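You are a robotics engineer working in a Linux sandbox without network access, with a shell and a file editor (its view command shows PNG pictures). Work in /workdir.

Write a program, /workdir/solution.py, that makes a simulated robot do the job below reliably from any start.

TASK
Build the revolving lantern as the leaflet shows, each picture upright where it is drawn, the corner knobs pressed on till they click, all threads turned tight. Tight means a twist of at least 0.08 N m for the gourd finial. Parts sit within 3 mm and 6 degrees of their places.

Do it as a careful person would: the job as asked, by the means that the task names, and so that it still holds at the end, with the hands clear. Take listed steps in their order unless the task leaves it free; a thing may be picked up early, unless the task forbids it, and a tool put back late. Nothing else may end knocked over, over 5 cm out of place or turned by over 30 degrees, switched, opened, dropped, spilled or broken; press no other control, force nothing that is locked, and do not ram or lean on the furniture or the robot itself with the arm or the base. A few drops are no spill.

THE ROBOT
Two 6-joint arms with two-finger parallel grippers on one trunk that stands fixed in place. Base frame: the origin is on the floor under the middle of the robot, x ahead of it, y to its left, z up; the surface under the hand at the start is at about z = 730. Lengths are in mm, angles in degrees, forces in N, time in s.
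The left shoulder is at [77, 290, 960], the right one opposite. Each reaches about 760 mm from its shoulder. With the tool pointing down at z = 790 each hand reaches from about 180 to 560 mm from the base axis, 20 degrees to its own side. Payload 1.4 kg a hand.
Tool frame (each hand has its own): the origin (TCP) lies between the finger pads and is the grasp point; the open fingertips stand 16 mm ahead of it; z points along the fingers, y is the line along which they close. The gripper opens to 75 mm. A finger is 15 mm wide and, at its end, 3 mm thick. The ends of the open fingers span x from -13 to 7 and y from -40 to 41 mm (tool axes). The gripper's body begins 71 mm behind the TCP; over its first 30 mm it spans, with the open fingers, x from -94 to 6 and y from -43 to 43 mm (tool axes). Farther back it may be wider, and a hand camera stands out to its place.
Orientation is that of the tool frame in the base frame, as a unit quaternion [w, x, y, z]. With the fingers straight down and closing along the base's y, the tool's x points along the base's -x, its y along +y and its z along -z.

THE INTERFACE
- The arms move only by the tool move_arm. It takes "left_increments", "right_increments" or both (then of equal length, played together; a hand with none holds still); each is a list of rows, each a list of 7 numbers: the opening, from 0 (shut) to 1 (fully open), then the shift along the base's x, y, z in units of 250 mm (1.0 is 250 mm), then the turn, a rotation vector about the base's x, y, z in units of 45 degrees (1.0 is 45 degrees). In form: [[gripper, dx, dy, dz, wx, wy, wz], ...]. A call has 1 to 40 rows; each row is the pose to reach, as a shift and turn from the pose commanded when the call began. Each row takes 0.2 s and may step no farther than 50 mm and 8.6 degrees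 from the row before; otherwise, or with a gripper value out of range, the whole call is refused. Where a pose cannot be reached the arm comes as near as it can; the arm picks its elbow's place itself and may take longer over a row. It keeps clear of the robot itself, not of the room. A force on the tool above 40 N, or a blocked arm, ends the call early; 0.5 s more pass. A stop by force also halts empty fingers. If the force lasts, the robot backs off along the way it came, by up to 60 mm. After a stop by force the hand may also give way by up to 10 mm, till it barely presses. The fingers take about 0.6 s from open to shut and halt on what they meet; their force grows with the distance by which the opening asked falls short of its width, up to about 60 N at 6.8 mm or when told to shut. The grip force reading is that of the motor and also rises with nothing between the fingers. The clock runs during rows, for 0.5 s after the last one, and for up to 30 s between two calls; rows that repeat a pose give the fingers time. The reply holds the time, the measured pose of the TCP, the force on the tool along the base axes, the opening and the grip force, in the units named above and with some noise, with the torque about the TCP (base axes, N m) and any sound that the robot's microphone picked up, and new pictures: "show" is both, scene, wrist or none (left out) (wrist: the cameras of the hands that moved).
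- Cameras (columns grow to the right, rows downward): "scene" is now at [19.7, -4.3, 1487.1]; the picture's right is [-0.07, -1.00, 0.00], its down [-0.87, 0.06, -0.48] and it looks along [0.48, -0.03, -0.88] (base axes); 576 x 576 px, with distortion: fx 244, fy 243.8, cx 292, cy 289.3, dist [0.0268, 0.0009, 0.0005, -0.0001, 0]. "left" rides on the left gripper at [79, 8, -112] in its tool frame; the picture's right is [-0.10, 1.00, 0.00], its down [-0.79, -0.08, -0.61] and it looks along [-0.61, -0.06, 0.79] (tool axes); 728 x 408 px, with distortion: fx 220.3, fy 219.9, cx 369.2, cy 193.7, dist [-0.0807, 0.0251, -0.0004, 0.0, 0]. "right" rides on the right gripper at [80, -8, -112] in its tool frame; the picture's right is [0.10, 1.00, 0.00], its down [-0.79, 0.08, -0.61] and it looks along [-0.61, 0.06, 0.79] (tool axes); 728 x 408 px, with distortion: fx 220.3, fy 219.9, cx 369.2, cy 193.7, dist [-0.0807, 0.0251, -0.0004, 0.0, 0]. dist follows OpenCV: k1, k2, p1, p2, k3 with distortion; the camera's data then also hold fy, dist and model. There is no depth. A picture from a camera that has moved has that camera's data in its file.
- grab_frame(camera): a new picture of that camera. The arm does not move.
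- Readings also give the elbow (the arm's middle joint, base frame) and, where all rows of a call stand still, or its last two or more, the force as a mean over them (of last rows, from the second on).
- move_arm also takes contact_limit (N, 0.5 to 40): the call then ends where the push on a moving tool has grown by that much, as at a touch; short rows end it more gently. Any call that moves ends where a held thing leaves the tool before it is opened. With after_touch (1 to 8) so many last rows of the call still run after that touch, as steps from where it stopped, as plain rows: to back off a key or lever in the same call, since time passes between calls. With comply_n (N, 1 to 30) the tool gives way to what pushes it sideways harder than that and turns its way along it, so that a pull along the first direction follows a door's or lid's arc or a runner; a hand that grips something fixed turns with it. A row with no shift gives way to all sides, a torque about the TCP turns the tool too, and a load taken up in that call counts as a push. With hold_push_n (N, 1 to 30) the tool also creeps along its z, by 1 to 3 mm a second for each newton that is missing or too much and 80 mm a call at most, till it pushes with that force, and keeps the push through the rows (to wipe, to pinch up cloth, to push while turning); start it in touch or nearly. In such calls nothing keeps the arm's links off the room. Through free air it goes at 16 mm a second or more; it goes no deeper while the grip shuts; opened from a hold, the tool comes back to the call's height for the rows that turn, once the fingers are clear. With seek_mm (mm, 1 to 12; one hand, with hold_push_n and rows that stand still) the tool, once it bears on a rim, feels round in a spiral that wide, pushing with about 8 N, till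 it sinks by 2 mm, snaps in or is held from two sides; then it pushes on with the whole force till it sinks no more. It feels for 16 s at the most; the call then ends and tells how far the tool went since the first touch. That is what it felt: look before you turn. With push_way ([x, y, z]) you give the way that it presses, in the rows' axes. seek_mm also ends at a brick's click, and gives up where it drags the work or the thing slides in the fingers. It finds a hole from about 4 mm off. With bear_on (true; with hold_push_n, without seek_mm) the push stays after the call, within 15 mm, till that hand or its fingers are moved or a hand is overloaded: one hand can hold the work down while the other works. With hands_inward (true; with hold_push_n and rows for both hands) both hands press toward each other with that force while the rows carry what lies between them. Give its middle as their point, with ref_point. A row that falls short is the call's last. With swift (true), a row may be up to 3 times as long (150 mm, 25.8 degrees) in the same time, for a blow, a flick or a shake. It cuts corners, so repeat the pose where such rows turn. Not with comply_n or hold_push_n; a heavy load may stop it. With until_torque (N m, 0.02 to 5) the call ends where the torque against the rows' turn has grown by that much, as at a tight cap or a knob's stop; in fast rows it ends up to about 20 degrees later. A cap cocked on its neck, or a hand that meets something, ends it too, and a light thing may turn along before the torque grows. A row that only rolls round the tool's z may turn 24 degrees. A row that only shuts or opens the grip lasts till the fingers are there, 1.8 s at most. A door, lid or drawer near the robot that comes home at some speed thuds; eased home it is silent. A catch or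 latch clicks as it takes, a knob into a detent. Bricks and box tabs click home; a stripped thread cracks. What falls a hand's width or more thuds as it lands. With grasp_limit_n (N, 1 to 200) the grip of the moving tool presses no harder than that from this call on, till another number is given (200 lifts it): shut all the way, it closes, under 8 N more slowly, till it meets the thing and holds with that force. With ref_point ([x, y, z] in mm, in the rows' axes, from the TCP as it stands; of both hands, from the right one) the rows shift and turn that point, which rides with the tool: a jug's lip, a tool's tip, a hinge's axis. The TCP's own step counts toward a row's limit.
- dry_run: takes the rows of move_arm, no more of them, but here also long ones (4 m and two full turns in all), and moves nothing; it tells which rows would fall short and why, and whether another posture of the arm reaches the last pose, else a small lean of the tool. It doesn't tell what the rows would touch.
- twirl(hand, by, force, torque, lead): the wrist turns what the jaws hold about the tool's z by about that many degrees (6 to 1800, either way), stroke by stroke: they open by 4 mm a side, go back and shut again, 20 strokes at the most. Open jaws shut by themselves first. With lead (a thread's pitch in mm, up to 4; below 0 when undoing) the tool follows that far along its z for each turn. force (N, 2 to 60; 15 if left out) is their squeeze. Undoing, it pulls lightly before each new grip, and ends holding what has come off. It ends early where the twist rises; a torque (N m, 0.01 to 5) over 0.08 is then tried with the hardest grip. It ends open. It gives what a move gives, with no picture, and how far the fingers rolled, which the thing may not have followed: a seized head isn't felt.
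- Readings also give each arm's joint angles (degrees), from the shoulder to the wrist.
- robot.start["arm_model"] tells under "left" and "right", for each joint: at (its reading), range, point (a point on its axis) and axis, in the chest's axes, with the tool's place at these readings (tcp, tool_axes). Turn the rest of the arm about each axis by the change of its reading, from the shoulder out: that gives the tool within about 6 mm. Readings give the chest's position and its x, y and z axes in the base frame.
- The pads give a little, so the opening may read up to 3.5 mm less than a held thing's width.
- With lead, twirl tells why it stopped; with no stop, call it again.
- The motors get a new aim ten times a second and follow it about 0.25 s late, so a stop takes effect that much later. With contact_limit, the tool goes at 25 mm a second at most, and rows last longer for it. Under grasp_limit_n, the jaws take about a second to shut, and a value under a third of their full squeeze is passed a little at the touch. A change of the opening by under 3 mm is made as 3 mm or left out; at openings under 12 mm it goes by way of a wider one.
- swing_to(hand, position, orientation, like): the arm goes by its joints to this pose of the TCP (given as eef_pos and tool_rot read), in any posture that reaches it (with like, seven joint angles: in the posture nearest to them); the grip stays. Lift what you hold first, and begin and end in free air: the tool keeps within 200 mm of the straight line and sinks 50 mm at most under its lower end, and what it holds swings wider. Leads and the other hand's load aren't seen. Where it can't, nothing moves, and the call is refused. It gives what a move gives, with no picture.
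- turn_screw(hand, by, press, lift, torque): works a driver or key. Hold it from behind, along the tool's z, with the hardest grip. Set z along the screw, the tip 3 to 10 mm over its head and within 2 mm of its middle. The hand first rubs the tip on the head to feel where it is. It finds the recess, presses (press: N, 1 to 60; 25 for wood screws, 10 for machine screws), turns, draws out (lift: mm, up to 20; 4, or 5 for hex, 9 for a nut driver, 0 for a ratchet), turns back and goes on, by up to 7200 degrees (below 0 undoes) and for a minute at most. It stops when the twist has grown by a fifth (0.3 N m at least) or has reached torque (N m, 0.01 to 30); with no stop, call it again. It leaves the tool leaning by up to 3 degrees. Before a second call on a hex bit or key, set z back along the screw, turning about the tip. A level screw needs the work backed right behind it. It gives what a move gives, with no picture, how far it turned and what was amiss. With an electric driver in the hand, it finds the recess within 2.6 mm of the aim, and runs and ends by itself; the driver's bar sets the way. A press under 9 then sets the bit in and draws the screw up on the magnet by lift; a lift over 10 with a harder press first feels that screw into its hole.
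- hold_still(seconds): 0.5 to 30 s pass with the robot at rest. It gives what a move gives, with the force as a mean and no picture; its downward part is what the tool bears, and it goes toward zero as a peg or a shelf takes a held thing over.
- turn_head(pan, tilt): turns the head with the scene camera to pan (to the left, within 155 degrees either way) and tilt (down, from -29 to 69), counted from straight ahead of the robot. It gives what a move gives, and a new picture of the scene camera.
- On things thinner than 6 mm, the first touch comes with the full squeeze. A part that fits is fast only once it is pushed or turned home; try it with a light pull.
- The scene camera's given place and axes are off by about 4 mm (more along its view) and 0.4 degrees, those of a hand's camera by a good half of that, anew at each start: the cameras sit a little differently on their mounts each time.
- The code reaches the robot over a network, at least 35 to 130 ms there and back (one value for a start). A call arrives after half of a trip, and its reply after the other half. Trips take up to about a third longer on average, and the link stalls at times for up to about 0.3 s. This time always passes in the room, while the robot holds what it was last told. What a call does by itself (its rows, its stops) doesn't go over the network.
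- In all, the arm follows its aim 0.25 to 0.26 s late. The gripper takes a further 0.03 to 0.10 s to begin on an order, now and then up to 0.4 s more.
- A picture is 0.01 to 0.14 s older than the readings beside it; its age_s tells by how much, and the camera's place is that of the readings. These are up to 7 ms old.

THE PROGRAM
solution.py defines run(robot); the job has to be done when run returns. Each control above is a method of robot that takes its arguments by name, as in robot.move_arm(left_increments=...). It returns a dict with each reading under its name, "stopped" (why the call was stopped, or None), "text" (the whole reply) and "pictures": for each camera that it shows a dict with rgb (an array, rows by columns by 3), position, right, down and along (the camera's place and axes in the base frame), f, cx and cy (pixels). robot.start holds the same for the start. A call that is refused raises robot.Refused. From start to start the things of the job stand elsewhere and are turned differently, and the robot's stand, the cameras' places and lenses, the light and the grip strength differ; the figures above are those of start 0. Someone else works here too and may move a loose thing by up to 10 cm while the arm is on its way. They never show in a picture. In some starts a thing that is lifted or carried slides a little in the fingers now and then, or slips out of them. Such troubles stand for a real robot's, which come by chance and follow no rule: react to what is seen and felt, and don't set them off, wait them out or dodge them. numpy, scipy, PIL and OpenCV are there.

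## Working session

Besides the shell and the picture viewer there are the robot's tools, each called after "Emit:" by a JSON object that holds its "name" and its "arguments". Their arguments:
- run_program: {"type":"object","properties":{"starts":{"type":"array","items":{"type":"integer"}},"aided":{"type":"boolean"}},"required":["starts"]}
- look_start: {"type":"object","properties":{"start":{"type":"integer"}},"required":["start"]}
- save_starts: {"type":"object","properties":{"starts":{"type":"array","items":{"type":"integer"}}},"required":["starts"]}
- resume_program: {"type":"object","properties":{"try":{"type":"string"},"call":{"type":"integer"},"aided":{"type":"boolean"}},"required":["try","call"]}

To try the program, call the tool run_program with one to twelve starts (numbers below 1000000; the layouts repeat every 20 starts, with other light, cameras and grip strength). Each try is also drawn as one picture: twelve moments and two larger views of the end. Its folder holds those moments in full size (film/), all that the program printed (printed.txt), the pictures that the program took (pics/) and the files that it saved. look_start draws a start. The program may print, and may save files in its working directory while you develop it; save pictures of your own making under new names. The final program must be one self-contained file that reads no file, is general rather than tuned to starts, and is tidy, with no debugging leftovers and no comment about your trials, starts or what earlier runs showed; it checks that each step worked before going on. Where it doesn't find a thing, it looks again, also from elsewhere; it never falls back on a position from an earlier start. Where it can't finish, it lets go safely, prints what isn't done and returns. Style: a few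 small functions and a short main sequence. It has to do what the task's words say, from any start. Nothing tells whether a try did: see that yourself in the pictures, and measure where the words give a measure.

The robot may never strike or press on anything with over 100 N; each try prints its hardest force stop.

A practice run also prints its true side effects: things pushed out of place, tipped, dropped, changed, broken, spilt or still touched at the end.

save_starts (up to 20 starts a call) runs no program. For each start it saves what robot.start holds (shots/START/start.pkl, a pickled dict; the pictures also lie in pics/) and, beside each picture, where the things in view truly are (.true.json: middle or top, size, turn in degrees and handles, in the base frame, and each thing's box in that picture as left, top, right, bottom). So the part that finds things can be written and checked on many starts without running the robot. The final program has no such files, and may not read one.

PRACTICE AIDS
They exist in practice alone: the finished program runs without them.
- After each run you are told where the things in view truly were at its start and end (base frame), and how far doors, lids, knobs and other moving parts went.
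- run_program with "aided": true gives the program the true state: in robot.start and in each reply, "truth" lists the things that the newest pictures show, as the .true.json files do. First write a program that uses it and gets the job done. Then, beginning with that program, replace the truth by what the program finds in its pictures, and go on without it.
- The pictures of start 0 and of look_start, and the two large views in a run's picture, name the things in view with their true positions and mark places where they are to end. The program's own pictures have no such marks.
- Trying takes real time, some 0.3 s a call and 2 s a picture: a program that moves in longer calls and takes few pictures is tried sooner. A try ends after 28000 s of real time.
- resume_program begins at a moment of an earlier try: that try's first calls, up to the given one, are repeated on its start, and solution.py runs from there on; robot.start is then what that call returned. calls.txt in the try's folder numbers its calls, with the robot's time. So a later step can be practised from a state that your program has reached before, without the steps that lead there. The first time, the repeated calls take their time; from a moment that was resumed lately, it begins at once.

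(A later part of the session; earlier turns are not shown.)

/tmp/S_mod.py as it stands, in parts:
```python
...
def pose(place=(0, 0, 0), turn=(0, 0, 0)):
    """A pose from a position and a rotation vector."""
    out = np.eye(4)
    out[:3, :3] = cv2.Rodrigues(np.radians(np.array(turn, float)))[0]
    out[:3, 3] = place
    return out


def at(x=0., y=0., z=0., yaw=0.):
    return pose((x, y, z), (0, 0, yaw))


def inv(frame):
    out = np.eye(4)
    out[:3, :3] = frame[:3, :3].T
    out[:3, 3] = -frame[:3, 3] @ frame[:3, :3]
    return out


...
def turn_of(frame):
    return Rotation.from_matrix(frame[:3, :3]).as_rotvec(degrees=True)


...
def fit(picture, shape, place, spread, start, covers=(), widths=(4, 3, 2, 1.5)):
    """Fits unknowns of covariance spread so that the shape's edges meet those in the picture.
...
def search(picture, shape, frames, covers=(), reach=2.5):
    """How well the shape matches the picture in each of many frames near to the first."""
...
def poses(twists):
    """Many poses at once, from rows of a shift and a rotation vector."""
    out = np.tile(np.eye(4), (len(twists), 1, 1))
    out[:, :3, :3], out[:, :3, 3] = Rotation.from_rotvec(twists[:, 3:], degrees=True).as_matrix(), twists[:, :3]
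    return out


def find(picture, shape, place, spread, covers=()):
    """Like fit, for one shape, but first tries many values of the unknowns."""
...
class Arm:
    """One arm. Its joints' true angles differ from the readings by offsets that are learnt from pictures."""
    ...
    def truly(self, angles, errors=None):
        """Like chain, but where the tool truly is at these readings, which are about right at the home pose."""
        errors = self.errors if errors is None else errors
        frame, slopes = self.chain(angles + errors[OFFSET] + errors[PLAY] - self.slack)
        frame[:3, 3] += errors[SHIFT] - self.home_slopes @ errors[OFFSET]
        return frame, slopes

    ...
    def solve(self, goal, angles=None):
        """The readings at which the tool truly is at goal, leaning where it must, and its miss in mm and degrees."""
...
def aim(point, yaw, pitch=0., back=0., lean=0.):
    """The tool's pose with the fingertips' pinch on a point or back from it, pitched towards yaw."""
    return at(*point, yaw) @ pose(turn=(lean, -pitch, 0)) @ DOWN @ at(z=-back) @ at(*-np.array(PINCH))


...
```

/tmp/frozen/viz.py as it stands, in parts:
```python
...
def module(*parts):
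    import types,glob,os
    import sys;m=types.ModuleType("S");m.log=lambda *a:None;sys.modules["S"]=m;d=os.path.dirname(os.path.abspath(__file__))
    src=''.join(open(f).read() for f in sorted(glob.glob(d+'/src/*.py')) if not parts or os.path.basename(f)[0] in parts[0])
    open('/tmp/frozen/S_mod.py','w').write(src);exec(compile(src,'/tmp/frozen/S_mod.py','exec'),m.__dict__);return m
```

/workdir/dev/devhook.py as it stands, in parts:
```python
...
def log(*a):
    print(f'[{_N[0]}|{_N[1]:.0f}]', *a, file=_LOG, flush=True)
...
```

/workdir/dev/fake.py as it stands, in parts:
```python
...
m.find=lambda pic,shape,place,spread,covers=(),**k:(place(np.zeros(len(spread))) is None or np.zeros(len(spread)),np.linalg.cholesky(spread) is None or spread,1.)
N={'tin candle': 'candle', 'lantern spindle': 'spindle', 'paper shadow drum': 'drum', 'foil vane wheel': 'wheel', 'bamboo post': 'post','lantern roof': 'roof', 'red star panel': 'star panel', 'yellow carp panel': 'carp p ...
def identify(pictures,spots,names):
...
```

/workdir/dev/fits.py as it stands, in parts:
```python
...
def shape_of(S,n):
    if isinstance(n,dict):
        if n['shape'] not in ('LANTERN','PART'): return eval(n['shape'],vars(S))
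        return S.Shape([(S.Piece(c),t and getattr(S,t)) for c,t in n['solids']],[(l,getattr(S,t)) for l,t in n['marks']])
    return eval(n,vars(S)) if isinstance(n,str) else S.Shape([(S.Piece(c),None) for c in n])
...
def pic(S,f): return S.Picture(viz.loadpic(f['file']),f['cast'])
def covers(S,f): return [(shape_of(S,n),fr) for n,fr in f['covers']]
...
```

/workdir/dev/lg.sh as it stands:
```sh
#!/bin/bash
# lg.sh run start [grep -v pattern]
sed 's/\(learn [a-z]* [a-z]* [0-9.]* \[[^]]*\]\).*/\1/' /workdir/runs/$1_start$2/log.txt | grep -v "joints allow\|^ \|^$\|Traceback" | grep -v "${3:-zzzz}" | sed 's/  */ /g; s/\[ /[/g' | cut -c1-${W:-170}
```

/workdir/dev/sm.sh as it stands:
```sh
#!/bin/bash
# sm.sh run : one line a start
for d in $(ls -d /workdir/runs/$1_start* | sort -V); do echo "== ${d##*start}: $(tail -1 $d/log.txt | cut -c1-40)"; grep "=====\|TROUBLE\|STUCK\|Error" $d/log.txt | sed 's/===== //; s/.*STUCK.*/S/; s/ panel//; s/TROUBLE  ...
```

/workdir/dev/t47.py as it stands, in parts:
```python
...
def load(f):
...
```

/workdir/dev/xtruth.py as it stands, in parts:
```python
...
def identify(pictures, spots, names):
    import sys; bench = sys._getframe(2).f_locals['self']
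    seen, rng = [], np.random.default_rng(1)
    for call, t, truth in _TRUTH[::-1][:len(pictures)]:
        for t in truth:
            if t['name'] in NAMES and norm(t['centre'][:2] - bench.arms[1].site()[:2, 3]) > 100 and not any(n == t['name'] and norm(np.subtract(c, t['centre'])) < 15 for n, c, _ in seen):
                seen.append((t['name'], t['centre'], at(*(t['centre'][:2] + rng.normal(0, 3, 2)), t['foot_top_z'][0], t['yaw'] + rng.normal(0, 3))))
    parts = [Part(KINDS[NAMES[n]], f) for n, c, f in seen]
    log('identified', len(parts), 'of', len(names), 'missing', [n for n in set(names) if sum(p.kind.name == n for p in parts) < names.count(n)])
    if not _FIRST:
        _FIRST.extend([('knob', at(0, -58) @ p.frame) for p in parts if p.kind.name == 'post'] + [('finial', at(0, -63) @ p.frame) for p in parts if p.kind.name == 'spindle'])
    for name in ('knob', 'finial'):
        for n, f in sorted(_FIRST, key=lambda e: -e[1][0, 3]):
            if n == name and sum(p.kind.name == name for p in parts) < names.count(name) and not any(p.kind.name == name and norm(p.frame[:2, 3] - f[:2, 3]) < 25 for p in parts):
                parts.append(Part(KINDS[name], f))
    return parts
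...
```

```bash
cd /workdir/dev; cat > t55.py <<'E'
import viz,pickle,types,numpy as np,itertools
S=viz.module('abcdefgh');np.set_printoptions(precision=0,suppress=True,linewidth=200)
st=pickle.load(open('/workdir/shots/5/start.pkl','rb'));A=S.Arm(types.SimpleNamespace(start=st),'left');print(st['arm_model']['left']['range'])
print(A.pivots, A.errors[18:21])
for lo in (22,10):
  A.limits[2,0]=lo
  for x,y in ((600,321),(606,321),(612,321),(602,406),(610,406)):
    o=[]
    for pitch,along,yaw in itertools.product((10,23,30,37,44,50),(-35,-20,0,12),(90,-90)):
        g=S.aim((along,0,113),0,pitch);f=S.at(x,y,738,yaw)
        a,m=A.solve(f@g);b,n=A.solve(S.at(z=18)@f@g,a)
        d=S.inv(f@g)@A.truly(a)[0]
        o.append((m+n,f'p{pitch} a{along} y{yaw} miss {m:.1f},{n:.1f} j2 {a[2]:.0f} j3 {a[3]:.0f} turn {S.turn_of(d)}'))
    print(lo,x,y,' | '.join(t for _,t in sorted(o)[:3]))
E
python3 t55.py; W=200 ./lg.sh 038 13 "stops so far: .$\|learn\|swing" | grep -A14 "===== carp"; python3 - <<'E'
import pickle,numpy as np
np.set_printoptions(precision=2,suppress=True,linewidth=200)
for s,c in ((5,427),):
    st=pickle.load(open(f'/workdir/runs/038_start{s}/state{c}.pkl','rb'))
    print(st['arms'][0]['errors'], [(n,f[:3,3]) for n,f in st['loose'] if 'carp' in n])
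E
```

```text
[[-148.0, 173.0], [-88.0, 118.0], [0.0, 0.0], [2.0, 175.0], [-88.0, 88.0], [2.0, 178.0], [-118.0, 118.0]]
[[  60.  300.  919.]
 [  76.  313.  960.]
 [ 156.  378. 1203.]
 [ 353.  536. 1195.]
 [ 384.  561. 1121.]
 [ 354.  537. 1085.]] [ 1.  0. -4.]
22 600 321 p50 a12 y90 miss 7.2,7.7 j2 22 j3 85 turn [ 6. -0. -3.] | p44 a12 y90 miss 7.4,7.5 j2 22 j3 85 turn [ 5. -1. -4.] | p44 a0 y90 miss 7.4,7.9 j2 22 j3 85 turn [ 6. -0. -4.]
22 606 321 p50 a12 y90 miss 10.8,10.4 j2 22 j3 85 turn [ 6. -2. -7.] | p50 a0 y90 miss 10.7,10.5 j2 22 j3 85 turn [ 7. -1. -6.] | p44 a0 y90 miss 11.1,10.7 j2 22 j3 85 turn [ 6. -2. -7.]
22 612 321 p50 a0 y90 miss 14.8,14.1 j2 22 j3 85 turn [  8.  -2. -10.] | p50 a-20 y90 miss 14.9,14.4 j2 22 j3 85 turn [  9.  -1. -10.] | p50 a12 y90 miss 15.1,14.3 j2 22 j3 85 turn [  7.  -3. -11.]
22 602 406 p50 a12 y90 miss 3.4,4.3 j2 22 j3 78 turn [ 3. -0. -1.] | p50 a0 y90 miss 3.8,4.7 j2 22 j3 79 turn [ 4. -0. -1.] | p44 a12 y90 miss 3.9,4.8 j2 22 j3 78 turn [ 4. -0. -1.]
22 610 406 p50 a12 y90 miss 5.0,5.9 j2 22 j3 76 turn [ 5. -0. -1.] | p50 a0 y90 miss 5.4,6.2 j2 22 j3 77 turn [ 5. -0. -1.] | p44 a12 y90 miss 5.5,6.4 j2 22 j3 76 turn [ 5. -1. -1.]
10 600 321 p30 a12 y90 miss 5.4,6.7 j2 18 j3 85 turn [ 5.  0. -1.] | p23 a12 y90 miss 5.4,6.7 j2 17 j3 85 turn [ 5. -0. -1.] | p23 a0 y90 miss 5.6,6.9 j2 18 j3 85 turn [ 5.  0. -1.]
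10 606 321 p50 a12 y90 miss 7.7,8.6 j2 17 j3 85 turn [ 8.  1. -1.] | p50 a0 y90 miss 8.4,9.3 j2 17 j3 85 turn [ 8.  1. -1.] | p30 a12 y90 miss 11.5,16.7 j2 17 j3 84 turn [ 6.  0. -1.]
10 612 321 p37 a12 y90 miss 11.4,20.3 j2 19 j3 82 turn [ 8.  0. -1.] | p44 a12 y90 miss 12.1,19.9 j2 19 j3 82 turn [ 8.  0. -1.] | p30 a12 y90 miss 11.3,21.4 j2 19 j3 82 turn [ 8.  0. -1.]
10 602 406 p50 a12 y90 miss 3.2,4.0 j2 14 j3 83 turn [ 3. -0. -0.] | p50 a0 y90 miss 3.5,4.4 j2 14 j3 84 turn [ 3. -0. -1.] | p44 a12 y90 miss 3.6,4.6 j2 14 j3 82 turn [ 3. -0. -1.]
10 610 406 p50 a12 y90 miss 4.7,5.6 j2 14 j3 80 turn [ 5. -0. -1.] | p50 a0 y90 miss 5.1,6.0 j2 14 j3 81 turn [ 5. -0. -1.] | p44 a12 y90 miss 5.2,6.2 j2 14 j3 80 turn [ 5. -0. -1.]
[416|808] ===== carp panel
[418|808] plan 205 pitch 50 [6.39 0. 120.32] yaws 87 0 [-1.11 73.25 22. 77.05 140.75 79.99]
[421|819] locate 0.61 [-4.79 0.88 -0.15 -1. 0.07 0.12]
[422|824] stoop [-2.63 1.2 1.25 -3.88 -1.34 -4.55] [0.01 0.22 -1.11 0.82 0.03 0.27] [-0.23 1.13 0.71 -0.7 -0.71 -0.64] [1.06 71.83 22. 80.69 141.04 83.89]
[422|824] settle [-0.08 0.08 -3. ]
[423|824] locate 0.52 [-0.01 -2.95 0.45 -0.45 0.02 0.63]
[424|828] stoop [-2.55 1.27 1.2 -3.41 -1.11 -1.34] [-0.07 0.91 -1.61 0.37 -0.21 -0.08] [-0.23 1.21 -0.1 -0.16 -0.7 -0.54] [-0.66 73.38 22. 78.22 140.7 82.61]
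[424|828] settle [-1.81 -0.14 1.23]
[425|831] gripped carp panel 2.4 29.3 [-5.43 0.38 -4.8 ]
[427|833] lookout 0.02 54 True [86.79 -149.27 129.75]
[430|843] over [6.73 -1.04 165.11]
[431|849] stoop [-1.31 1.11 4.13 -4.81 -2.9 -1.57] [-0.08 -0.96 0.65 -0.37 -0.03 -0.05] [-0.19 1.79 -0.06 -0.38 -0.68 -0.58] [49.55 14.06 89.86 38.75 126.38 35.25]
[431|849] lower [0. 0. 131.] lag [-0.1 -0.79 -3.74] [0.5 0.43 -0.03] [-1.6, 0.2, 0.9]
[433|849] hover [0.62 -0.5 126.99]
[434|856] stoop [-1.31 1.09 4.15 -4.82 -2.91 -1.57] [-0.08 -0.03 0.49 -0.42 0.05 -0.03] [-0.22 1.12 0.34 -0.52 -0.69 -0.6 ] [49.32 14.15 89.89 38.8 126.45 35.27]
[ -0.2    0.24  -0.04  -3.69  -0.76   3.15  -0.15  -0.27  -1.37   0.27  -0.02  -0.03  -0.01  -0.07  -0.08  -0.     0.03  -0.01   1.63   0.78  -4.01 387.64 -54.4   -0.38   1.43  -0.7   -0.39  -0.18
  -0.61   0.2 ] [('carp panel', array([607.8 , 321.12, 736.  ]))]
```

```bash
cd /workdir/dev; grep -h "inspect" /workdir/runs/038_start*/log.txt | sed 's/\[ */[/g' | awk '{n=$4; if ($5=="panel") s=$6; else s=$5; a[n" "$3]=a[n" "$3]" "s} END {for (k in a) print k, a[k]}' | sort | cut -c1-220; grep -c "has not settled" /workdir/runs/038_start*/log.txt; ./sm.sh 038 | cut -c1-900
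```

```text
candle left  0.93 0.74 1.0 0.94 0.84 0.68 1.0 1.0 1.0 1.0 1.0 0.83 1.0 1.0 1.0 1.0
candle right  0.97 1.0 1.0 1.0 1.0 1.0 1.0 1.0 1.0 1.0 1.0 1.0 0.97 1.0 1.0 1.0
carp left  0.75 0.73 0.73 0.76 0.72 0.73 0.81 0.71
carp right  0.75 0.78 0.8 0.68 0.8 0.79 0.64 0.89
drum left  0.92 0.92 0.89 0.97 0.91 0.92 0.87 0.86
drum right  0.8 0.89 0.82 0.83 0.71 0.88 0.77 0.78
lotus left  0.74 0.73 0.8 0.75 0.74 0.73 0.71
lotus right  0.79 0.87 0.85 0.8 0.86 0.89 0.88
moon left  0.72 0.43 0.75 0.72 0.71 0.74 0.7 0.0
moon right  0.62 0.66 0.83 0.6 0.8 0.6 0.68 0.94
post left  0.83 0.93 0.84 0.68 0.78 0.74 0.73 0.7 0.89 0.95 0.73 0.76 0.84 0.84 0.75 0.8 0.83 0.8 0.68 0.81 0.88 0.77 0.81 0.71 0.89 0.92 0.88 0.73 0.87 0.81 0.77 0.77
post right  0.8 0.82 0.8 0.73 0.9 0.68 0.65 1.0 0.86 0.79 0.7 0.8 0.86 0.79 0.64 0.75 0.82 0.74 0.6 0.8 0.88 0.77 0.56 1.0 0.83 0.8 0.77 0.84 0.85 0.82 0.78 0.8
roof left  0.91 0.88 0.92 0.89 0.95 0.9 0.86
roof right  0.9 0.96 0.96 0.97 0.98 0.82 0.96
spindle left  0.74 0.72 0.84 0.81 0.77 0.74 0.9 1.0
spindle right  0.95 0.72 0.84 0.73 0.63 0.7 0.91 0.67
star left  0.71 0.79 0.78 0.74 0.74 0.74 0.74 0.74
star right  0.74 0.55 0.76 0.46 0.64 0.74 0.67 0.85
wheel left  0.61 0.59 0.58 0.81 0.79 0.65 0.62 0.85
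wheel right  0.67 0.74 0.82 0.63 0.71 0.81 0.68 0.8
/workdir/runs/038_start0/log.txt:0
/workdir/runs/038_start13/log.txt:0
/workdir/runs/038_start17/log.txt:0
/workdir/runs/038_start2/log.txt:0
/workdir/runs/038_start4/log.txt:0
/workdir/runs/038_start5/log.txt:0
/workdir/runs/038_start6/log.txt:0
/workdir/runs/038_start9/log.txt:0
== 0: [774|1620] real 1896.7980263233185 cpu 2
79:candle 108:candle 137:spindle 166:drum 194:wheel 223:post 259:post S 290:post 319:post 348:moon 381:carp S 416:star 454:lotus 486:roof 516:knob 549:knob 580:knob 611:knob 642:finial 684:TROUBLE right arm stopped: out of reach 692:! lantern lost 708:! lantern is not to be found 723:! lantern is not to be found 738:! lantern is not to be found 753:! lantern is not to be found 768:! lantern is not to be found 
== 2: [960|1792] real 1761.47074842453 cpu 283
92:candle 124:candle 137:TROUBLE right arm stopped: stopped in row 6 (right hand) 198:spindle S 231:drum 259:wheel 287:post 317:post 346:post 375:post 404:moon S S 441:carp 471:star 505:lotus S S S S S S S 560:roof 590:knob 622:knob 653:knob 683:knob 713:finial 738:TROUBLE right arm stopped: out of reach 774:! finial lost 809:! finial lost 844:! finial lost 881:! finial lost 918:! finial lost 957:! finial lost 
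== 4: [825|1731] real 2171.5292398929596 cpu 4
79:candle 108:candle 137:spindle S 169:drum S 206:wheel 233:post S S S S S S S S S S 292:post S 325:post S 358:post 387:moon 419:carp 450:star S S S 490:lotus S S S S S S S S S S S S S S 586:! lotus does not go into its seat S S S S S S S S S S S S S S 661:! lotus does not go into its seat S S S S 696:! lantern lost S 721:TROUBLE left arm stopped: out of reach S S S S S S S S S S S S S S 780:! lotus does not go into its seat S 800:TROUBLE left arm cannot reach [ 364. -158.  985.] 816:TROUBLE left arm cannot reach [ 362. -159.  988.] 
== 5: [1060|1970] real 1899.966651916504 cpu 2
80:candle 109:candle 115:! candle lost 174:spindle 204:drum 233:wheel 263:post 300:post S 332:post 363:post 395:moon 427:carp 427:! carp is out of reach 469:! fingers missed the carp 515:TROUBLE left arm cannot reach [617. 311. 880.] 543:star 583:lotus S 623:roof 657:knob 693:knob 727:knob 763:knob 799:finial 840:! finial is off its stud 874:! finial lost 909:! finial lost 944:! finial lost 981:! finial lost 1018:! finial lost 1057:! finial lost 
== 6: [978|1989] real 2557.617656469345 cpu 50
79:candle 112:candle 141:spindle 171:drum 201:wheel 228:post 264:post S S S S S S S 316:post 348:post S 378:moon 414:carp S S S S S 458:star S 498:lotus S 535:roof 565:knob 598:knob 629:knob 637:TROUBLE left arm stopped: stopped in row 5 (left hand):  674:! knob lost S S S S S S S S S S S S S S 766:! knob does not go into its seat S S S S S S S S S S S S S S 817:! knob does not go into its seat S S S S S S S S S S S S S S 868:! knob does not go into its seat S S S S S S S S S S S S S S 919:! knob does not go into its seat S S S S S S S S S S S S S S 970:! knob does not go into its seat 
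== 9: [1076|2278] real 2772.9237921237946 cpu 
91:candle 121:candle 150:spindle S 182:drum 216:wheel 245:post 278:post 307:post S 338:post 367:moon S S S S S S S S S S S S S S 443:! moon does not go into its seat S S S S S S S S S S S S S S 524:! moon does not go into its seat S S S S S S S S S S S S S S 591:! moon does not go into its seat S S 624:carp 655:star 690:lotus S S S S S S S S 756:roof 786:knob 820:knob 851:knob 885:knob 920:finial 
== 13: [1033|2106] real 2303.0296351909637 cpu 
91:candle 123:candle 151:spindle 178:drum 208:wheel 237:post 268:post S S S S S S S S S 323:post 356:post 384:moon 416:carp 449:star 482:lotus 514:roof 545:knob 577:knob 608:knob 639:knob 671:finial S S S S S S S S S S S S S S 733:! finial does not go into its seat 881:! finial is off its stud 882:TROUBLE right arm stopped: stopped in row 4 (right hand) 920:! finial lost 954:! finial lost 991:! finial lost 1030:! finial lost 
== 17: [814|1666] real 1892.6287641525269 cpu 3
80:candle 86:! candle lost 144:candle 173:spindle 201:drum 229:wheel 258:post S 297:post 329:post S 359:post 388:moon 425:carp 455:star 487:lotus 525:roof S 561:knob 593:knob 627:knob 660:knob 692:finial S 717:! lantern lost 733:! lantern is not to be found 748:! lantern is not to be found 763:! lantern is not to be found 778:! lantern is not to be found 793:! lantern is not to be found 808:! lantern is not to be found 
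```

```bash
cd /workdir/dev; for s in 13 17 2 5; do echo == $s; W=150 ./lg.sh 038 $s "stops so far: .$\|stoop\|swing" | awk '/===== finial/{f=1} f' | grep -v "learn [a-z]* slip" | head -32; done
```

```text
== 13
[671|1381] ===== finial
[674|1388] plan 9 pitch 10 [-1.59 0. 18.21] yaws -1 30 [-14.92 37.18 108.1 24.99 86.97 -12.79]
[677|1392] locate 0.72 [-4.71 2.19 -0.17 0.01 -0.04 0. ]
[678|1396] settle [-0.13 -0.57 -0.65]
[679|1396] locate 0.86 [0.99 -0.13 -0.24 0.03 -0.06 -0. ]
[680|1400] settle [-0.7 -0.85 -0.05]
[681|1402] gripped finial 24.3 16.8 [0.69 -0.99 -0.07]
[685|1412] lookout 0.05 31 False [26.96 193.74 127.31]
[687|1418] learn right site 0.92 [406.54 -45.84 -0.11]
[688|1418] learn left site 0.8 [404.33 -46.79 0.23]
[688|1418] over [-0.56 -3.43 38.99]
[689|1424] lower [0. 0. 13.] lag [0.56 1.83 0.87] [0.39 -0.21 0.09] [-0.2, 0.2, 2.4]
[690|1424] learn right site 0.83 [406.04 -44.84 -0.19]
[691|1424] learn left site 0.82 [404.65 -46.85 0.3 ]
[691|1424] hover [2.15 1.55 13.81]
[692|1431] lower [0. 0. 3.] lag [0. -0.17 3.3 ] [0.2 -0.16 -0.15] [0.6, 0.6, 5.4]
[693|1431] learn right site 0.81 [405.62 -45.17 -0.35]
[694|1431] learn left site 0.75 [405.1 -47.22 0.43]
[694|1431] END True [-0.4 -0.2 7.07] [0.31 -0.28 0.05]
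[694|1431] STUCK
[695|1438] lower [0. 0. 3.] lag [1.69 0.01 15.16] [0.37 -1.32 -0.07] [3.3, 3.2, 11.9]
[696|1438] learn right site 0.6 [405.6 -46.13 0.14]
[697|1438] learn left site 0.61 [407.86 -47.65 0.05]
[697|1438] END False [0.64 0.32 8.26] [-0.36 -0.31 -0.54]
[697|1438] STUCK
[698|1445] lower [0.07 -0.8 3. ] lag [-0.39 -1.49 5.48] [-0.45 -0.26 0.09] [4.3, 3.7, 8.8]
[699|1445] learn right site 0.75 [406.54 -47.23 0.55]
[700|1445] learn left site 0.69 [407.45 -48.74 0.33]
[700|1445] END False [0.65 0.23 7.62] [-0.38 -0.6 -0.31]
[700|1445] STUCK
[701|1452] lower [0.69 0.9 3. ] lag [-1.01 -0.48 5.06] [-0.37 -0.05 -0.08] [1.3, 2.1, 7.0]
[702|1452] learn right site 0.87 [408.41 -45.89 0.74]
== 17
[692|1419] ===== finial
[695|1425] plan 7 pitch 10 [-1.59 0. 18.21] yaws -1 30 [-19.35 26.69 129.24 19.41 86.46 -12.44]
[697|1429] locate 0.72 [-2.3 2.22 -0.07 -0. -0.03 0. ]
[698|1433] settle [-0.1 0.43 0.75]
[699|1433] locate 0.87 [1.17 0.54 0.16 -0. -0.03 -0. ]
[700|1436] settle [0.56 -0.41 1.03]
[701|1438] gripped finial 24.3 16.3 [-0.66 -0.4 -0.57]
[705|1449] lookout 0.04 34 False [26.57 192.4 129.17]
[707|1456] learn right site 0.91 [346.25 -36.52 0.29]
[708|1456] learn left site 0.85 [347.49 -39.22 0.43]
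[708|1456] over [-1.99 -3.7 39.91]
[709|1461] lower [0. 0. 13.] lag [0.06 2.46 1.53] [0.56 -0.17 -0.08] [-1.5, 0.1, 2.0]
[710|1461] learn right site 0.88 [346.36 -35.57 0.26]
[711|1461] learn left site 0.84 [347.92 -39.14 0.49]
[711|1461] hover [-0.19 1.34 15.05]
[712|1468] lower [0. 0. 3.] lag [-0.35 1.62 3.96] [0.16 -0.25 0.1 ] [0.0, 0.9, 4.0]
[713|1468] learn right site 0.83 [345.28 -34.86 0.26]
[714|1468] learn left site 0.85 [348.43 -39.04 0.98]
[714|1468] END True [-0.07 0.2 7.05] [-0.05 0.07 0.09]
[714|1468] STUCK
[715|1476] lower [0. 0. 3.] lag [2.96 10.69 8.42] [2.13 -0.9 0.26] [2.6, 5.4, 9.9]
[716|1476] learn right site 0.37 [345.03 -31.38 0.8 ]
[717|1476] learn left site 0.32 [350.82 -38.25 0.74]
[717|1476] TROUBLE the lantern is not where it was
[720|1491] TEXT move_arm heard: pop, thud, thud, thud, thud
[721|1491] lantern 0.06086356578570038 0.006547509503273052 [318.43 -21.04]
[724|1497] learn left site 0.06 [332.35 -28.38 0.46]
[727|1501] learn left site 0.05 [316.15 -44.89 7.12]
[730|1505] learn left site 0.09 [346.7 -38.16 5.06]
[733|1509] learn left site 0.04 [334.15 -35.17 -1.67]
[733|1509] TROUBLE the lantern is not to be found
[736|1518] lantern 0.058345829167055344 0.006080083028088101 [318.43 -21.04]
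== 2
[713|1447] ===== finial
[716|1454] plan 8 pitch 0 [-0. 0. 18.] yaws -31 -60 [-42.67 42.82 98.95 37.57 89.83 -11.58]
[718|1459] locate 0.89 [-7.76 -3.24 -0.22 0.01 -0.05 0. ]
[719|1462] settle [0.75 -1.14 -0.92]
[720|1462] locate 0.7 [0.42 -0.12 -0.1 -0. -0.06 0. ]
[721|1466] settle [0.97 -0.24 0.43]
[722|1468] gripped finial 24.2 16.9 [-0.68 0.41 -0.47]
[726|1478] lookout 0.05 28 False [92.48 144.55 128.82]
[728|1485] learn right site 0.86 [353.74 -61.18 0.15]
[729|1485] learn left site 0.81 [353.21 -62.69 0.73]
[729|1485] over [0.03 4.09 40.47]
[730|1492] lower [0. 0. 13.] lag [0.5 0.65 0.59] [-0.1 -0.23 0.09] [0.2, -0.9, 2.6]
[731|1492] learn right site 0.91 [353.57 -60.77 0.33]
[732|1492] learn left site 0.82 [353.06 -62.51 0.71]
[732|1492] hover [0.69 -1.25 13.28]
[733|1498] lower [0. 0. 3.] lag [0.91 0.39 2.88] [0.29 -0.12 0.16] [-0.2, -1.1, 3.5]
[734|1498] learn right site 0.91 [353.72 -60.14 0.37]
[735|1498] learn left site 0.85 [353.17 -61.93 0.56]
[735|1498] END True [0.75 -2.55 6.24] [-4.32 -2.73 0.11]
[738|1508] TEXT move_arm right hand out of reach, approached as far as the arm can: row 16 (row 16: the arm would meet the other arm; short by 0.0 mm 
[738|1508] TROUBLE right arm stopped: out of reach
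[770|1556] identified 0 of 1 missing ['finial']
[772|1556] plan 8 pitch 0 [-0. 0. 18.] yaws -31 -60 [-43.03 42.7 99.01 37.67 89.78 -11.71]
[774|1560] locate 0.0 [0. 0. 0. 0. 0. 0.]
[774|1560] TROUBLE the finial is not where it was
[803|1601] identified 0 of 1 missing ['finial']
[807|1601] plan 9 pitch 0 [-0. 0. 18.] yaws -61 -60 [-46.3 42.6 99.22 37.58 89.78 15.12]
[809|1606] locate 0.0 [0. 0. 0. 0. 0. 0.]
[809|1606] TROUBLE the finial is not where it was
[838|1645] identified 0 of 1 missing ['finial']
[842|1645] plan 9 pitch 0 [-0. 0. 18.] yaws -61 -60 [-46.3 42.6 99.22 37.58 89.78 15. ]
[844|1650] locate 0.0 [0. 0. 0. 0. 0. 0.]
== 5
[799|1591] ===== finial
[802|1597] plan 8 pitch 10 [-1.59 0. 18.21] yaws -31 30 [-32.44 46.24 93.3 31.13 88.08 -0.28]
[805|1602] locate 0.77 [8.48 -3.36 0.18 0. -0.02 -0. ]
[806|1606] settle [-0.56 -1.95 -1.26]
[807|1606] locate 0.67 [0.53 -0.03 0.55 -0.01 0.01 -0. ]
[808|1610] settle [0.58 -1.83 4.67]
[809|1614] settle [1.4 -2.01 4.63]
[810|1617] settle [-0.45 -0.13 4.12]
[811|1621] settle [0.58 -0.14 4.2 ]
[812|1623] gripped finial 22.4 19.3 [-2.37 -0.68 -4.16]
[816|1632] lookout 0.04 28 False [26.28 194.85 126.05]
[818|1638] learn right site 0.85 [394.08 -52.02 -0.61]
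[819|1638] learn left site 0.8 [389.52 -55.49 -0.09]
[819|1638] over [-3.46 0.72 34.12]
[820|1645] lower [0. 0. 13.] lag [5.41 3.42 -1.62] [0.53 -0.78 -0.14] [6.5, 3.6, 1.3]
[821|1645] learn right site 0.88 [394.38 -52.2 -0.69]
[822|1645] learn left site 0.81 [389.61 -55.34 -0.08]
[822|1645] hover [5.07 3.34 10.93]
[823|1651] lower [0. 0. 13.] lag [2.22 2.22 -1.22] [0.44 -0.18 -0.09] [6.9, 4.0, 2.1]
[824|1651] learn right site 0.84 [394.55 -52.07 -0.77]
[825|1651] learn left site 0.81 [389.68 -55.13 -0.1 ]
[825|1651] hover [2.34 1.98 11.64]
[826|1658] lower [0. 0. 13.] lag [1.58 1.16 -1. ] [0.17 -0.19 0.09] [7.3, 5.0, 2.2]
[827|1658] learn right site 0.85 [394.51 -52.13 -0.76]
[828|1658] learn left site 0.83 [389.83 -54.98 -0.09]
[828|1658] hover [1.62 1.14 12.12]
[829|1665] lower [0. 0. 3.] lag [0.85 -0.32 -0.66] [0.19 -0.24 -0.02] [6.4, 3.6, 1.5]
[830|1665] learn right site 0.81 [394.38 -52.34 -0.67]
[831|1665] learn left site 0.79 [389.92 -54.85 -0.09]
[831|1665] END False [0.44 -0.07 1.92] [0.17 -0.14 -0.13]
[832|1672] twist -66 0.06 21.8 [-8.09 4.34 -10.79] [-5.7, -3.8, -0.5]
[833|1674] twist -91 0.06 21.8 [-7.44 4.35 -10.82] [-7.8, -2.5, -1.4]
```

```bash
cd /workdir/dev; for s in 0 2 5 6 9 13 17; do echo == $s; W=150 ./lg.sh 038 $s "stops so far: .$\|stoop\|swing" | grep -A6 "===== roof" | grep "locate\|plan\|gripped"; done; python3 - <<'E'
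import json,glob
for s in (0,5,6,9):
    d=json.load(open(glob.glob(f'/workdir/shots/{s}/pics/*scene.true.json')[0]));d=d if isinstance(d,list) else d.get('things',d)
    print(s,[(x['name'].split()[-1][:7],*[round(v) for v in x['centre'][:2]]) for x in d if 'panel' not in x['name']])
E
```

```text
== 0
[489|990] plan 4 pitch 0 [2. 0. 26.] yaws -2 90 [-19.86 49.21 83.64 45.43 91.07 -16.95]
[491|994] locate 0.94 [-3.1 3.66 -3.56 -0.12 0.78 2.35]
[493|998] locate 1.0 [0.83 0.29 0.02 0.03 0.07 -0.01]
[495|1004] gripped roof 16.5 43.1 [-0.8 0.2 -1.01]
== 2
[563|1126] plan 6 pitch 15 [-0.4 0. 26.21] yaws 1 0 [-25.88 50.3 80.81 34.16 83.43 -25.58]
[565|1130] locate 0.97 [-2.59 6.59 -4.22 -0.07 1. -0.82]
[567|1134] locate 0.99 [0.42 0.16 0.22 0.07 -0.02 -0.02]
[569|1139] gripped roof 16.4 41.0 [-0.5 -0.29 -1.1 ]
== 5
[626|1238] plan 8 pitch 30 [-2.77 0. 25.79] yaws 2 0 [-20.22 56.81 73.55 21.81 77.84 -18.48]
[628|1242] locate 0.96 [5.58 -5.82 8.36 -0.61 -1.2 -2.33]
[630|1246] locate 0.96 [-0.28 0.25 0.34 -0.01 -0.19 -0.02]
== 6
[538|1077] plan 4 pitch 0 [2. 0. 26.] yaws -2 90 [-28.79 46.16 90.52 43.69 89.88 -25.57]
[540|1081] locate 0.95 [-1.28 2.07 -0.52 -0.53 0.46 1.58]
[542|1085] locate 0.99 [0.97 0.48 0.6 -0.23 -0.01 -0.04]
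[544|1091] gripped roof 16.4 53.0 [0.59 1.2 1.66]
== 9
[759|1519] plan 5 pitch 15 [-0.4 0. 26.21] yaws 0 0 [-21.3 61.65 60. 45.67 85.18 -23.56]
[761|1524] locate 0.94 [1.93 0.47 -0.19 -0.71 0.07 2.08]
[763|1527] locate 0.97 [0.29 0.38 0.64 -0.12 -0.09 0. ]
[765|1533] gripped roof 16.6 49.9 [-0.43 -1.19 -0.39]
== 13
[517|1051] plan 5 pitch 15 [-0.4 0. 26.21] yaws -2 0 [-5.75 65.06 52.19 47.49 88.54 -2.59]
[519|1056] locate 0.94 [-0.98 3.57 -4.04 -0.06 0.5 1.88]
[521|1060] locate 0.98 [0.48 0.44 0.32 0.1 -0.09 0.03]
== 17
[528|1061] plan 5 pitch 15 [-0.4 0. 26.21] yaws -2 90 [-7.15 46.81 89.48 34.33 88.52 0.61]
[530|1065] locate 0.94 [8.06 4.75 3.19 0.15 -0.99 2.05]
[532|1069] locate 0.98 [-0.08 0.42 0.16 0.09 -0.2 0.15]
[534|1074] gripped roof 16.5 54.0 [-0.66 -0.22 0.29]
0 [('base', 406, -85), ('post', 246, 216), ('post', 316, 215), ('post', 386, 214), ('post', 456, 213), ('candle', 260, -290), ('candle', 260, -365), ('spindle', 260, -430), ('drum', 470, -300), ('wheel', 357, -300), ('roof', 433, -445), ('knob', 245, 158)]
5 [('base', 566, -80), ('post', 397, 213), ('post', 467, 212), ('post', 537, 212), ('post', 607, 211), ('candle', 410, -311), ('candle', 410, -386), ('spindle', 410, -451), ('drum', 620, -321), ('wheel', 507, -321), ('roof', 583, -466), ('knob', 396, 155)]
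6 [('base', 259, -152), ('post', 206, 156), ('post', 276, 158), ('post', 346, 161), ('post', 416, 163), ('candle', 210, -340), ('candle', 210, -415), ('drum', 420, -350), ('wheel', 307, -350), ('roof', 383, -495), ('knob', 208, 98), ('knob', 278, 100)]
9 [('base', 508, -109), ('post', 356, 141), ('post', 426, 143), ('post', 496, 146), ('post', 566, 149), ('candle', 354, -335), ('candle', 356, -410), ('spindle', 358, -475), ('drum', 564, -338), ('wheel', 451, -342), ('roof', 532, -484), ('knob', 358, 83)]
```

```bash
cd /workdir/dev; cat > t56.py <<'E'
"""how the right arm's model at the roof's look pose changes over the job"""
import viz,pickle,types,numpy as np,glob,re,sys
S=viz.module('abcdefgh');np.set_printoptions(precision=1,suppress=True,linewidth=220)
run=sys.argv[1]
for s in sys.argv[2].split(','):
    d=f'/workdir/runs/{run}_start{s}';L=open(d+'/log.txt').read();i=L.index('===== roof')
    ang=np.array(re.search(r'plan.*\[([^]]*)\]',L[i:])[1].split(),float);dz=float(re.search(r'locate \S+ \[([^]]*)\]',L[i:])[1].split()[2]);c0=int(re.findall(r'\[(\d+)\|',L[:i])[-1])
    P={}
    for f in sorted(glob.glob(d+'/state*.pkl'),key=lambda f:int(re.search(r'state(\d+)',f)[1])):
        st=pickle.load(open(f,'rb'));a=object.__new__(S.Arm);vars(a).update(st['arms'][1]);a.errors[S.PLAY]=0;a.slack=np.zeros(6)
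        P[st['call']]=a.truly(ang)[0][2,3],a.errors.copy()
    print(s,'z error over time',np.array([z-P[c0][0]+dz for z,_ in P.values()]))
    print('   first',list(P.values())[0][1][[0,1,2,3,4,5,6,7,8,9,10,11,18,19,20]]);print('   roof ',P[c0][1][[0,1,2,3,4,5,6,7,8,9,10,11,18,19,20]])
E
python3 t56.py 038 0,2,5,6,9,13,17
```

```text
0 z error over time [-2.8 -2.9 -2.8 -2.5 -2.7 -2.7 -2.7 -2.7 -2.5 -2.7 -3.1 -3.  -3.6 -3.6 -3.5 -3.4 -3.3 -3.3 -3.4]
   first [ 0.  -0.1  0.2  0.9 -1.  -0.7 -4.  -0.8  0.7 -0.1 -0.2 -0.2  0.7 -0.  -4.1]
   roof  [ 0.   0.2  0.3  0.8 -1.  -0.7 -3.8 -1.2  0.1 -0.3 -0.2 -0.1  0.7  0.1 -4.6]
2 z error over time [-3.3 -3.5 -3.5 -3.6 -3.6 -3.7 -3.7 -3.5 -3.3 -3.3 -3.4 -3.4 -4.1 -4.2 -4.3 -4.4 -4.2 -3.9 -3.9]
   first [-0.1  0.1  0.   0.2  0.3 -0.4 -3.4 -0.3 -1.1 -0.2 -0.1 -0.1  1.4  0.8 -3.6]
   roof  [-0.1  0.2 -0.   0.3  0.3 -0.1 -3.3 -0.6 -1.5 -0.3 -0.   0.   1.3  0.9 -4.1]
5 z error over time [9.5 9.5 9.7 9.5 9.6 9.9 9.6 9.6 9.6 9.7 9.7 9.1 8.8 8.4 8.2 8.5 8.6 8.6 8.6]
   first [-0.1  0.2 -0.2  0.8  1.8 -0.9 -0.5  4.  -0.8 -0.1 -0.  -0.1  1.8  0.3 -2.4]
   roof  [-0.1  0.4 -0.7  1.1  1.8 -0.9 -0.3  4.  -2.1 -0.3  0.  -0.1  2.1  0.2 -3.1]
6 z error over time [ 0.5 -0.  -0.5 -0.8 -0.6 -0.5 -0.6 -0.2 -0.3 -0.4 -0.1 -0.1 -0.5 -0.5 -0.6 -0.5 -0.5]
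   first [-0.1  0.1 -0.2 -0.4  0.2 -1.8  0.4  0.5 -2.1 -0.   0.1  0.   1.3  1.  -2.6]
   roof  [-0.1  0.3 -0.1 -0.6  0.1 -1.2 -0.3 -0.  -3.   0.   0.1  0.1  1.3  1.1 -3.5]
9 z error over time [ 0.3  0.1  0.1  0.   0.   0.   0.1  0.   0.  -0.2 -0.1 -0.1 -0.1 -0.2 -0.4 -0.5 -0.6 -0.6 -0.6]
   first [ 0.1  0.1 -0.1 -1.1 -0.6  2.9  1.6  0.9 -4.1  0.  -0.  -0.   0.5  0.8 -2.5]
   roof  [ 0.1  0.5 -0.5 -1.1 -0.6  3.2  1.6  0.7 -4.3 -0.1 -0.   0.   0.6  0.6 -2.2]
13 z error over time [-3.4 -3.5 -3.6 -3.7 -3.6 -3.3 -3.4 -3.5 -3.6 -3.6 -3.7 -3.7 -4.4 -4.  -4.1 -4.1 -3.9 -3.9 -3.8]
   first [-0.1  0.2 -0.  -0.1  0.7 -1.1 -0.5 -1.3 -0.7  0.2 -0.1 -0.   1.4  0.  -3.6]
   roof  [-0.1  0.2 -0.2  0.   0.7 -1.  -0.5 -1.2 -1.3  0.3 -0.  -0.   1.5  0.  -4.2]
17 z error over time [3.1 3.1 3.3 3.6 3.6 3.4 3.5 3.7 3.8 4.1 3.8 3.8 3.  3.2 3.3 3.3 3.4 3.8 3.6]
   first [ 0.1  0.4 -0.4 -4.3  0.2 -5.3 -1.7  0.7 -0.2  0.1  0.1  0.   0.9  0.8 -5.7]
   roof  [ 0.   0.9 -0.2 -4.9  0.3 -5.5 -1.5  0.3 -0.6  0.1  0.2  0.1  1.2  0.7 -5.2]
```

```bash
cd /workdir/dev; python3 - <<'E'
import pickle,numpy as np
np.set_printoptions(precision=3,suppress=True,linewidth=220)
for s in (0,2,5,6,9,13,17):
    st=pickle.load(open(f'/workdir/shots/{s}/start.pkl','rb'))
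    print(s,st['chest position'],st['chest axes'])
m=st['arm_model']['right'];print({k:v for k,v in m.items()})
E
ls *.py | tr '\n' ' '; grep -l calib *.py
```

```text
0 [0.0, -0.2, 959.9] [[1.0, 0.0, 0.0], [0.0, 1.0, 0.0], [0.0, 0.0, 1.0]]
2 [-0.1, 0.0, 959.9] [[1.0, -0.0004, 0.0], [0.0004, 1.0, 0.0], [0.0, 0.0, 1.0]]
5 [-0.1, 0.2, 960.1] [[1.0, -0.0004, 0.0], [0.0004, 1.0, 0.0], [0.0, 0.0, 1.0]]
6 [0.0, -0.1, 960.0] [[1.0, 0.0, 0.0], [0.0, 1.0, 0.0], [0.0, 0.0, 1.0]]
9 [-0.1, -0.1, 959.9] [[1.0, -0.0004, 0.0], [0.0004, 1.0, 0.0], [0.0, 0.0, 1.0]]
13 [0.1, -0.2, 960.1] [[1.0, -0.0004, 0.0], [0.0004, 1.0, 0.0], [0.0, 0.0, 1.0]]
17 [-0.0, -0.0, 960.0] [[1.0, -0.0004, 0.0], [0.0004, 1.0, 0.0], [0.0, 0.0, 1.0]]
{'at': [46.06, 20.52, 0.0, 86.23, 73.81, 90.7, 45.22], 'range': [[-148.0, 173.0], [-88.0, 118.0], [0.0, 0.0], [2.0, 175.0], [-88.0, 88.0], [2.0, 178.0], [-118.0, 118.0]], 'point': [[60.0, -300.0, -40.9], [73.9, -285.6, 0.0], [73.9, -285.6, 0.0], [138.1, -218.9, 247.3], [312.9, -37.6, 234.1], [339.8, -9.6, 159.7], [312.4, -38.6, 124.8]], 'axis': [[0.0, 0.0, 1.0], [-0.7201, 0.6939, 0.0], [0.0, 0.0, 0.0], [-0.7201, 0.6939, 0.0], [-0.7201, 0.6939, 0.0], [-0.6938, -0.7201, 0.0097], [0.0021, -0.0154, -0.9999]], 'slides': [False, False, False, False, False, False, False], 'tcp': [268.7, -41.3, -6.2], 'tool_axes': [[-0.9999, -0.0148, -0.0018], [-0.0148, 0.9998, -0.0155], [0.0021, -0.0154, -0.9999]]}
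cam.py cat.py cmp.py devhook.py fake.py fits.py jobs.py kin.py lib0.py meas.py mont.py mv.py plot.py reach.py st.py t1.py t10.py t11.py t12.py t13.py t14.py t15.py t16.py t17.py t18.py t19.py t2.py t20.py t21.py t22.py t23.py t24.py t25.py t26.py t27.py t28.py t29.py t3.py t30.py t31.py t32.py t33.py t34.py t35.py t36.py t37.py t38.py t39.py t4.py t40.py t41.py t42.py t43.py t44.py t45.py t46.py t47.py t48.py t49.py t5.py t50.py t51.py t52.py t53.py t54.py t55.py t56.py t6.py t7.py t8.py t9.py tr.py viz.py x1.py x10.py x11.py x12.py x13.py x2.py x3.py x4.py x5.py x6.py x7.py x8.py x9.py xlib.py xsurvey.py xtruth.py t5.py
t7.py
t8.py
```

```bash
cd /workdir/dev; cat fits.py | head -40; cat > t57.py <<'E'
"""collects true camera poses (from base / roof fits) with joint readings"""
import viz,fits,pickle,types,numpy as np,glob,re,sys,json
S=viz.module('abcdefgh');np.set_printoptions(precision=1,suppress=True,linewidth=220)
run=sys.argv[1];out={}
for s in sys.argv[2].split(','):
    d=f'{run}_start{s}';F=fits.load(S,d);T=pickle.load(open(f'/workdir/runs/{d}/truth.pkl','rb'))
    st=pickle.load(open(sorted(glob.glob(f'/workdir/runs/{d}/state*.pkl'),key=len)[0],'rb'));L=open(f'/workdir/runs/{d}/log.txt').read()
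    sides={int(m[1]):m[2] for m in re.finditer(r'\[(\d+)\|\d+\] learn (\w+) site',L)}
    i=L.find('===== roof');roofs=[int(c) for c in re.findall(r'\[(\d+)\|\d+\] locate',L[i:])[:2]] if i>0 else []
    arms={}
    for dd in st['arms']:
        a=object.__new__(S.Arm);vars(a).update(dd);a.errors=np.zeros(30);a.slack=np.zeros(6);a.limits=a.limits+(-3,3);a.limits[2,0]=5;arms[a.side]=a
    rows=[];done=set()
    for f in F:
        c=f['call']
        if c in done: continue
        if c in roofs: side,name='right','lantern roof'
        elif f['shape']=='BASE' and c<st['call'] and c in sides: side,name=sides[c],'base'
        else: continue
        done.add(c);tr=[x for cc,_,t in T if cc==c for x in t if name in x['name']]
        if not tr or f['share']<.7: continue
        P=fits.pic(S,f);x,cov,share=S.fit(P,fits.shape_of(S,f),lambda x:f['post']@S.pose(x[:3],x[3:]),np.diag([9.]*3+[3.]*3)**2,np.zeros(6),fits.covers(S,f),(2,1.5,1.5))
        a=arms[side];ang,miss=a.solve(f['eye']@S.inv(a.mount));t=tr[0]
        rows.append(dict(call=c,side=side,name=name,angles=ang,seen=f['post']@S.pose(x[:3],x[3:]),cov=cov,truth=(*t['centre'][:2],t['foot_top_z'][0],t['yaw']),miss=miss))
    out[s]=dict(rows=rows,arms={k:{n:v for n,v in vars(a).items()} for k,a in arms.items()});print(s,len(rows),[r['miss'].round(2) for r in rows if r['miss']>.1],flush=True)
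pickle.dump(out,open('/tmp/poses.pkl','wb'))
E
python3 t57.py 038 0,2,5,6,9,13,17
```

```text
"""helpers to look at recorded fits"""
import sys,glob,json,pickle,os,numpy as np,cv2,viz
np.set_printoptions(precision=2,suppress=True,linewidth=200)
def shape_of(S,n):
    if isinstance(n,dict):
        if n['shape'] not in ('LANTERN','PART'): return eval(n['shape'],vars(S))
        return S.Shape([(S.Piece(c),t and getattr(S,t)) for c,t in n['solids']],[(l,getattr(S,t)) for l,t in n['marks']])
    return eval(n,vars(S)) if isinstance(n,str) else S.Shape([(S.Piece(c),None) for c in n])
def stream(f):
    f=open(f,'rb');out=[]
    while True:
        try: x=pickle.load(f)
        except EOFError: return out
        out+=x if isinstance(x,list) else [x]
def load(S,run):
    d=sorted(glob.glob(f'/workdir/runs/{run}*'),key=len)[0];F=stream(d+'/fits.pkl');pics=[]
    for j in sorted(glob.glob(d+'/pics/*.json')):
        if '.true' in j: continue
        pics.append((np.array(json.load(open(j))['position']),j.replace('.json','.png')))
    casts={}
    for f in F:
        f['file']=min(pics,key=lambda p:np.linalg.norm(p[0]-f['eye'][:3,3]))[1];f['run']=os.path.basename(d)
        cam=f['file'].split('_')[-1][:-4]
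        if cam not in casts: casts[cam]=S.colour_cast(viz.loadpic(sorted(glob.glob(d+f'/pics/*_{cam}.png'))[0]))
        f['cast']=casts[cam]
    return F
def pic(S,f): return S.Picture(viz.loadpic(f['file']),f['cast'])
def covers(S,f): return [(shape_of(S,n),fr) for n,fr in f['covers']]
def refit(S,f,shape=None,key='prior',scale=1):
    shape=shape or shape_of(S,f);P=pic(S,f);place=lambda x:f[key]@S.pose(x[:3],x[3:])
    x,c,sh=S.find(P,shape,place,f['spread']*scale**2+1e-6*np.eye(6),covers(S,f));return P,place(x),x,c,sh
def profile(S,P,frame,half,z0,z1,sc=8,text='',gain=1.,shape=None):
    eye=S.inv(frame)[:3,3];u=S.unit(np.cross((0,0,1.),eye));U,Z=np.meshgrid(np.arange(-half,half,1/sc),np.arange(z1,z0,-1/sc))
    im=(P.colours(P.pixels(S.carry(frame,U[...,None]*u+Z[...,None]*np.array((0,0,1.)))))*gain)[:,:,::-1].clip(0,255).astype('u1').copy()
    step=5 if sc>=5 else 10
    for z in range(int(np.ceil(z0/step))*step,int(z1),step):
        r=int((z1-z)*sc);im[min(r,len(im)-1),::6]=(0,255,255);cv2.putText(im,str(z),(0,r),0,.35,(0,255,255))
    for x in range(-int(half/step)*step,int(half),step): im[::6,int((x+half)*sc)]=(0,255,255) if x else (255,0,255)
    cv2.putText(im,text+f' el{np.degrees(np.arctan2(eye[2]-(z0+z1)/2,np.hypot(*eye[:2]))):.0f}',(25,10),0,.4,(255,255,255));return im
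if __name__=='__main__':
0 17 []
2 20 []
5 17 []
6 16 []
9 20 []
13 20 [np.float64(0.16)]
17 17 []
```

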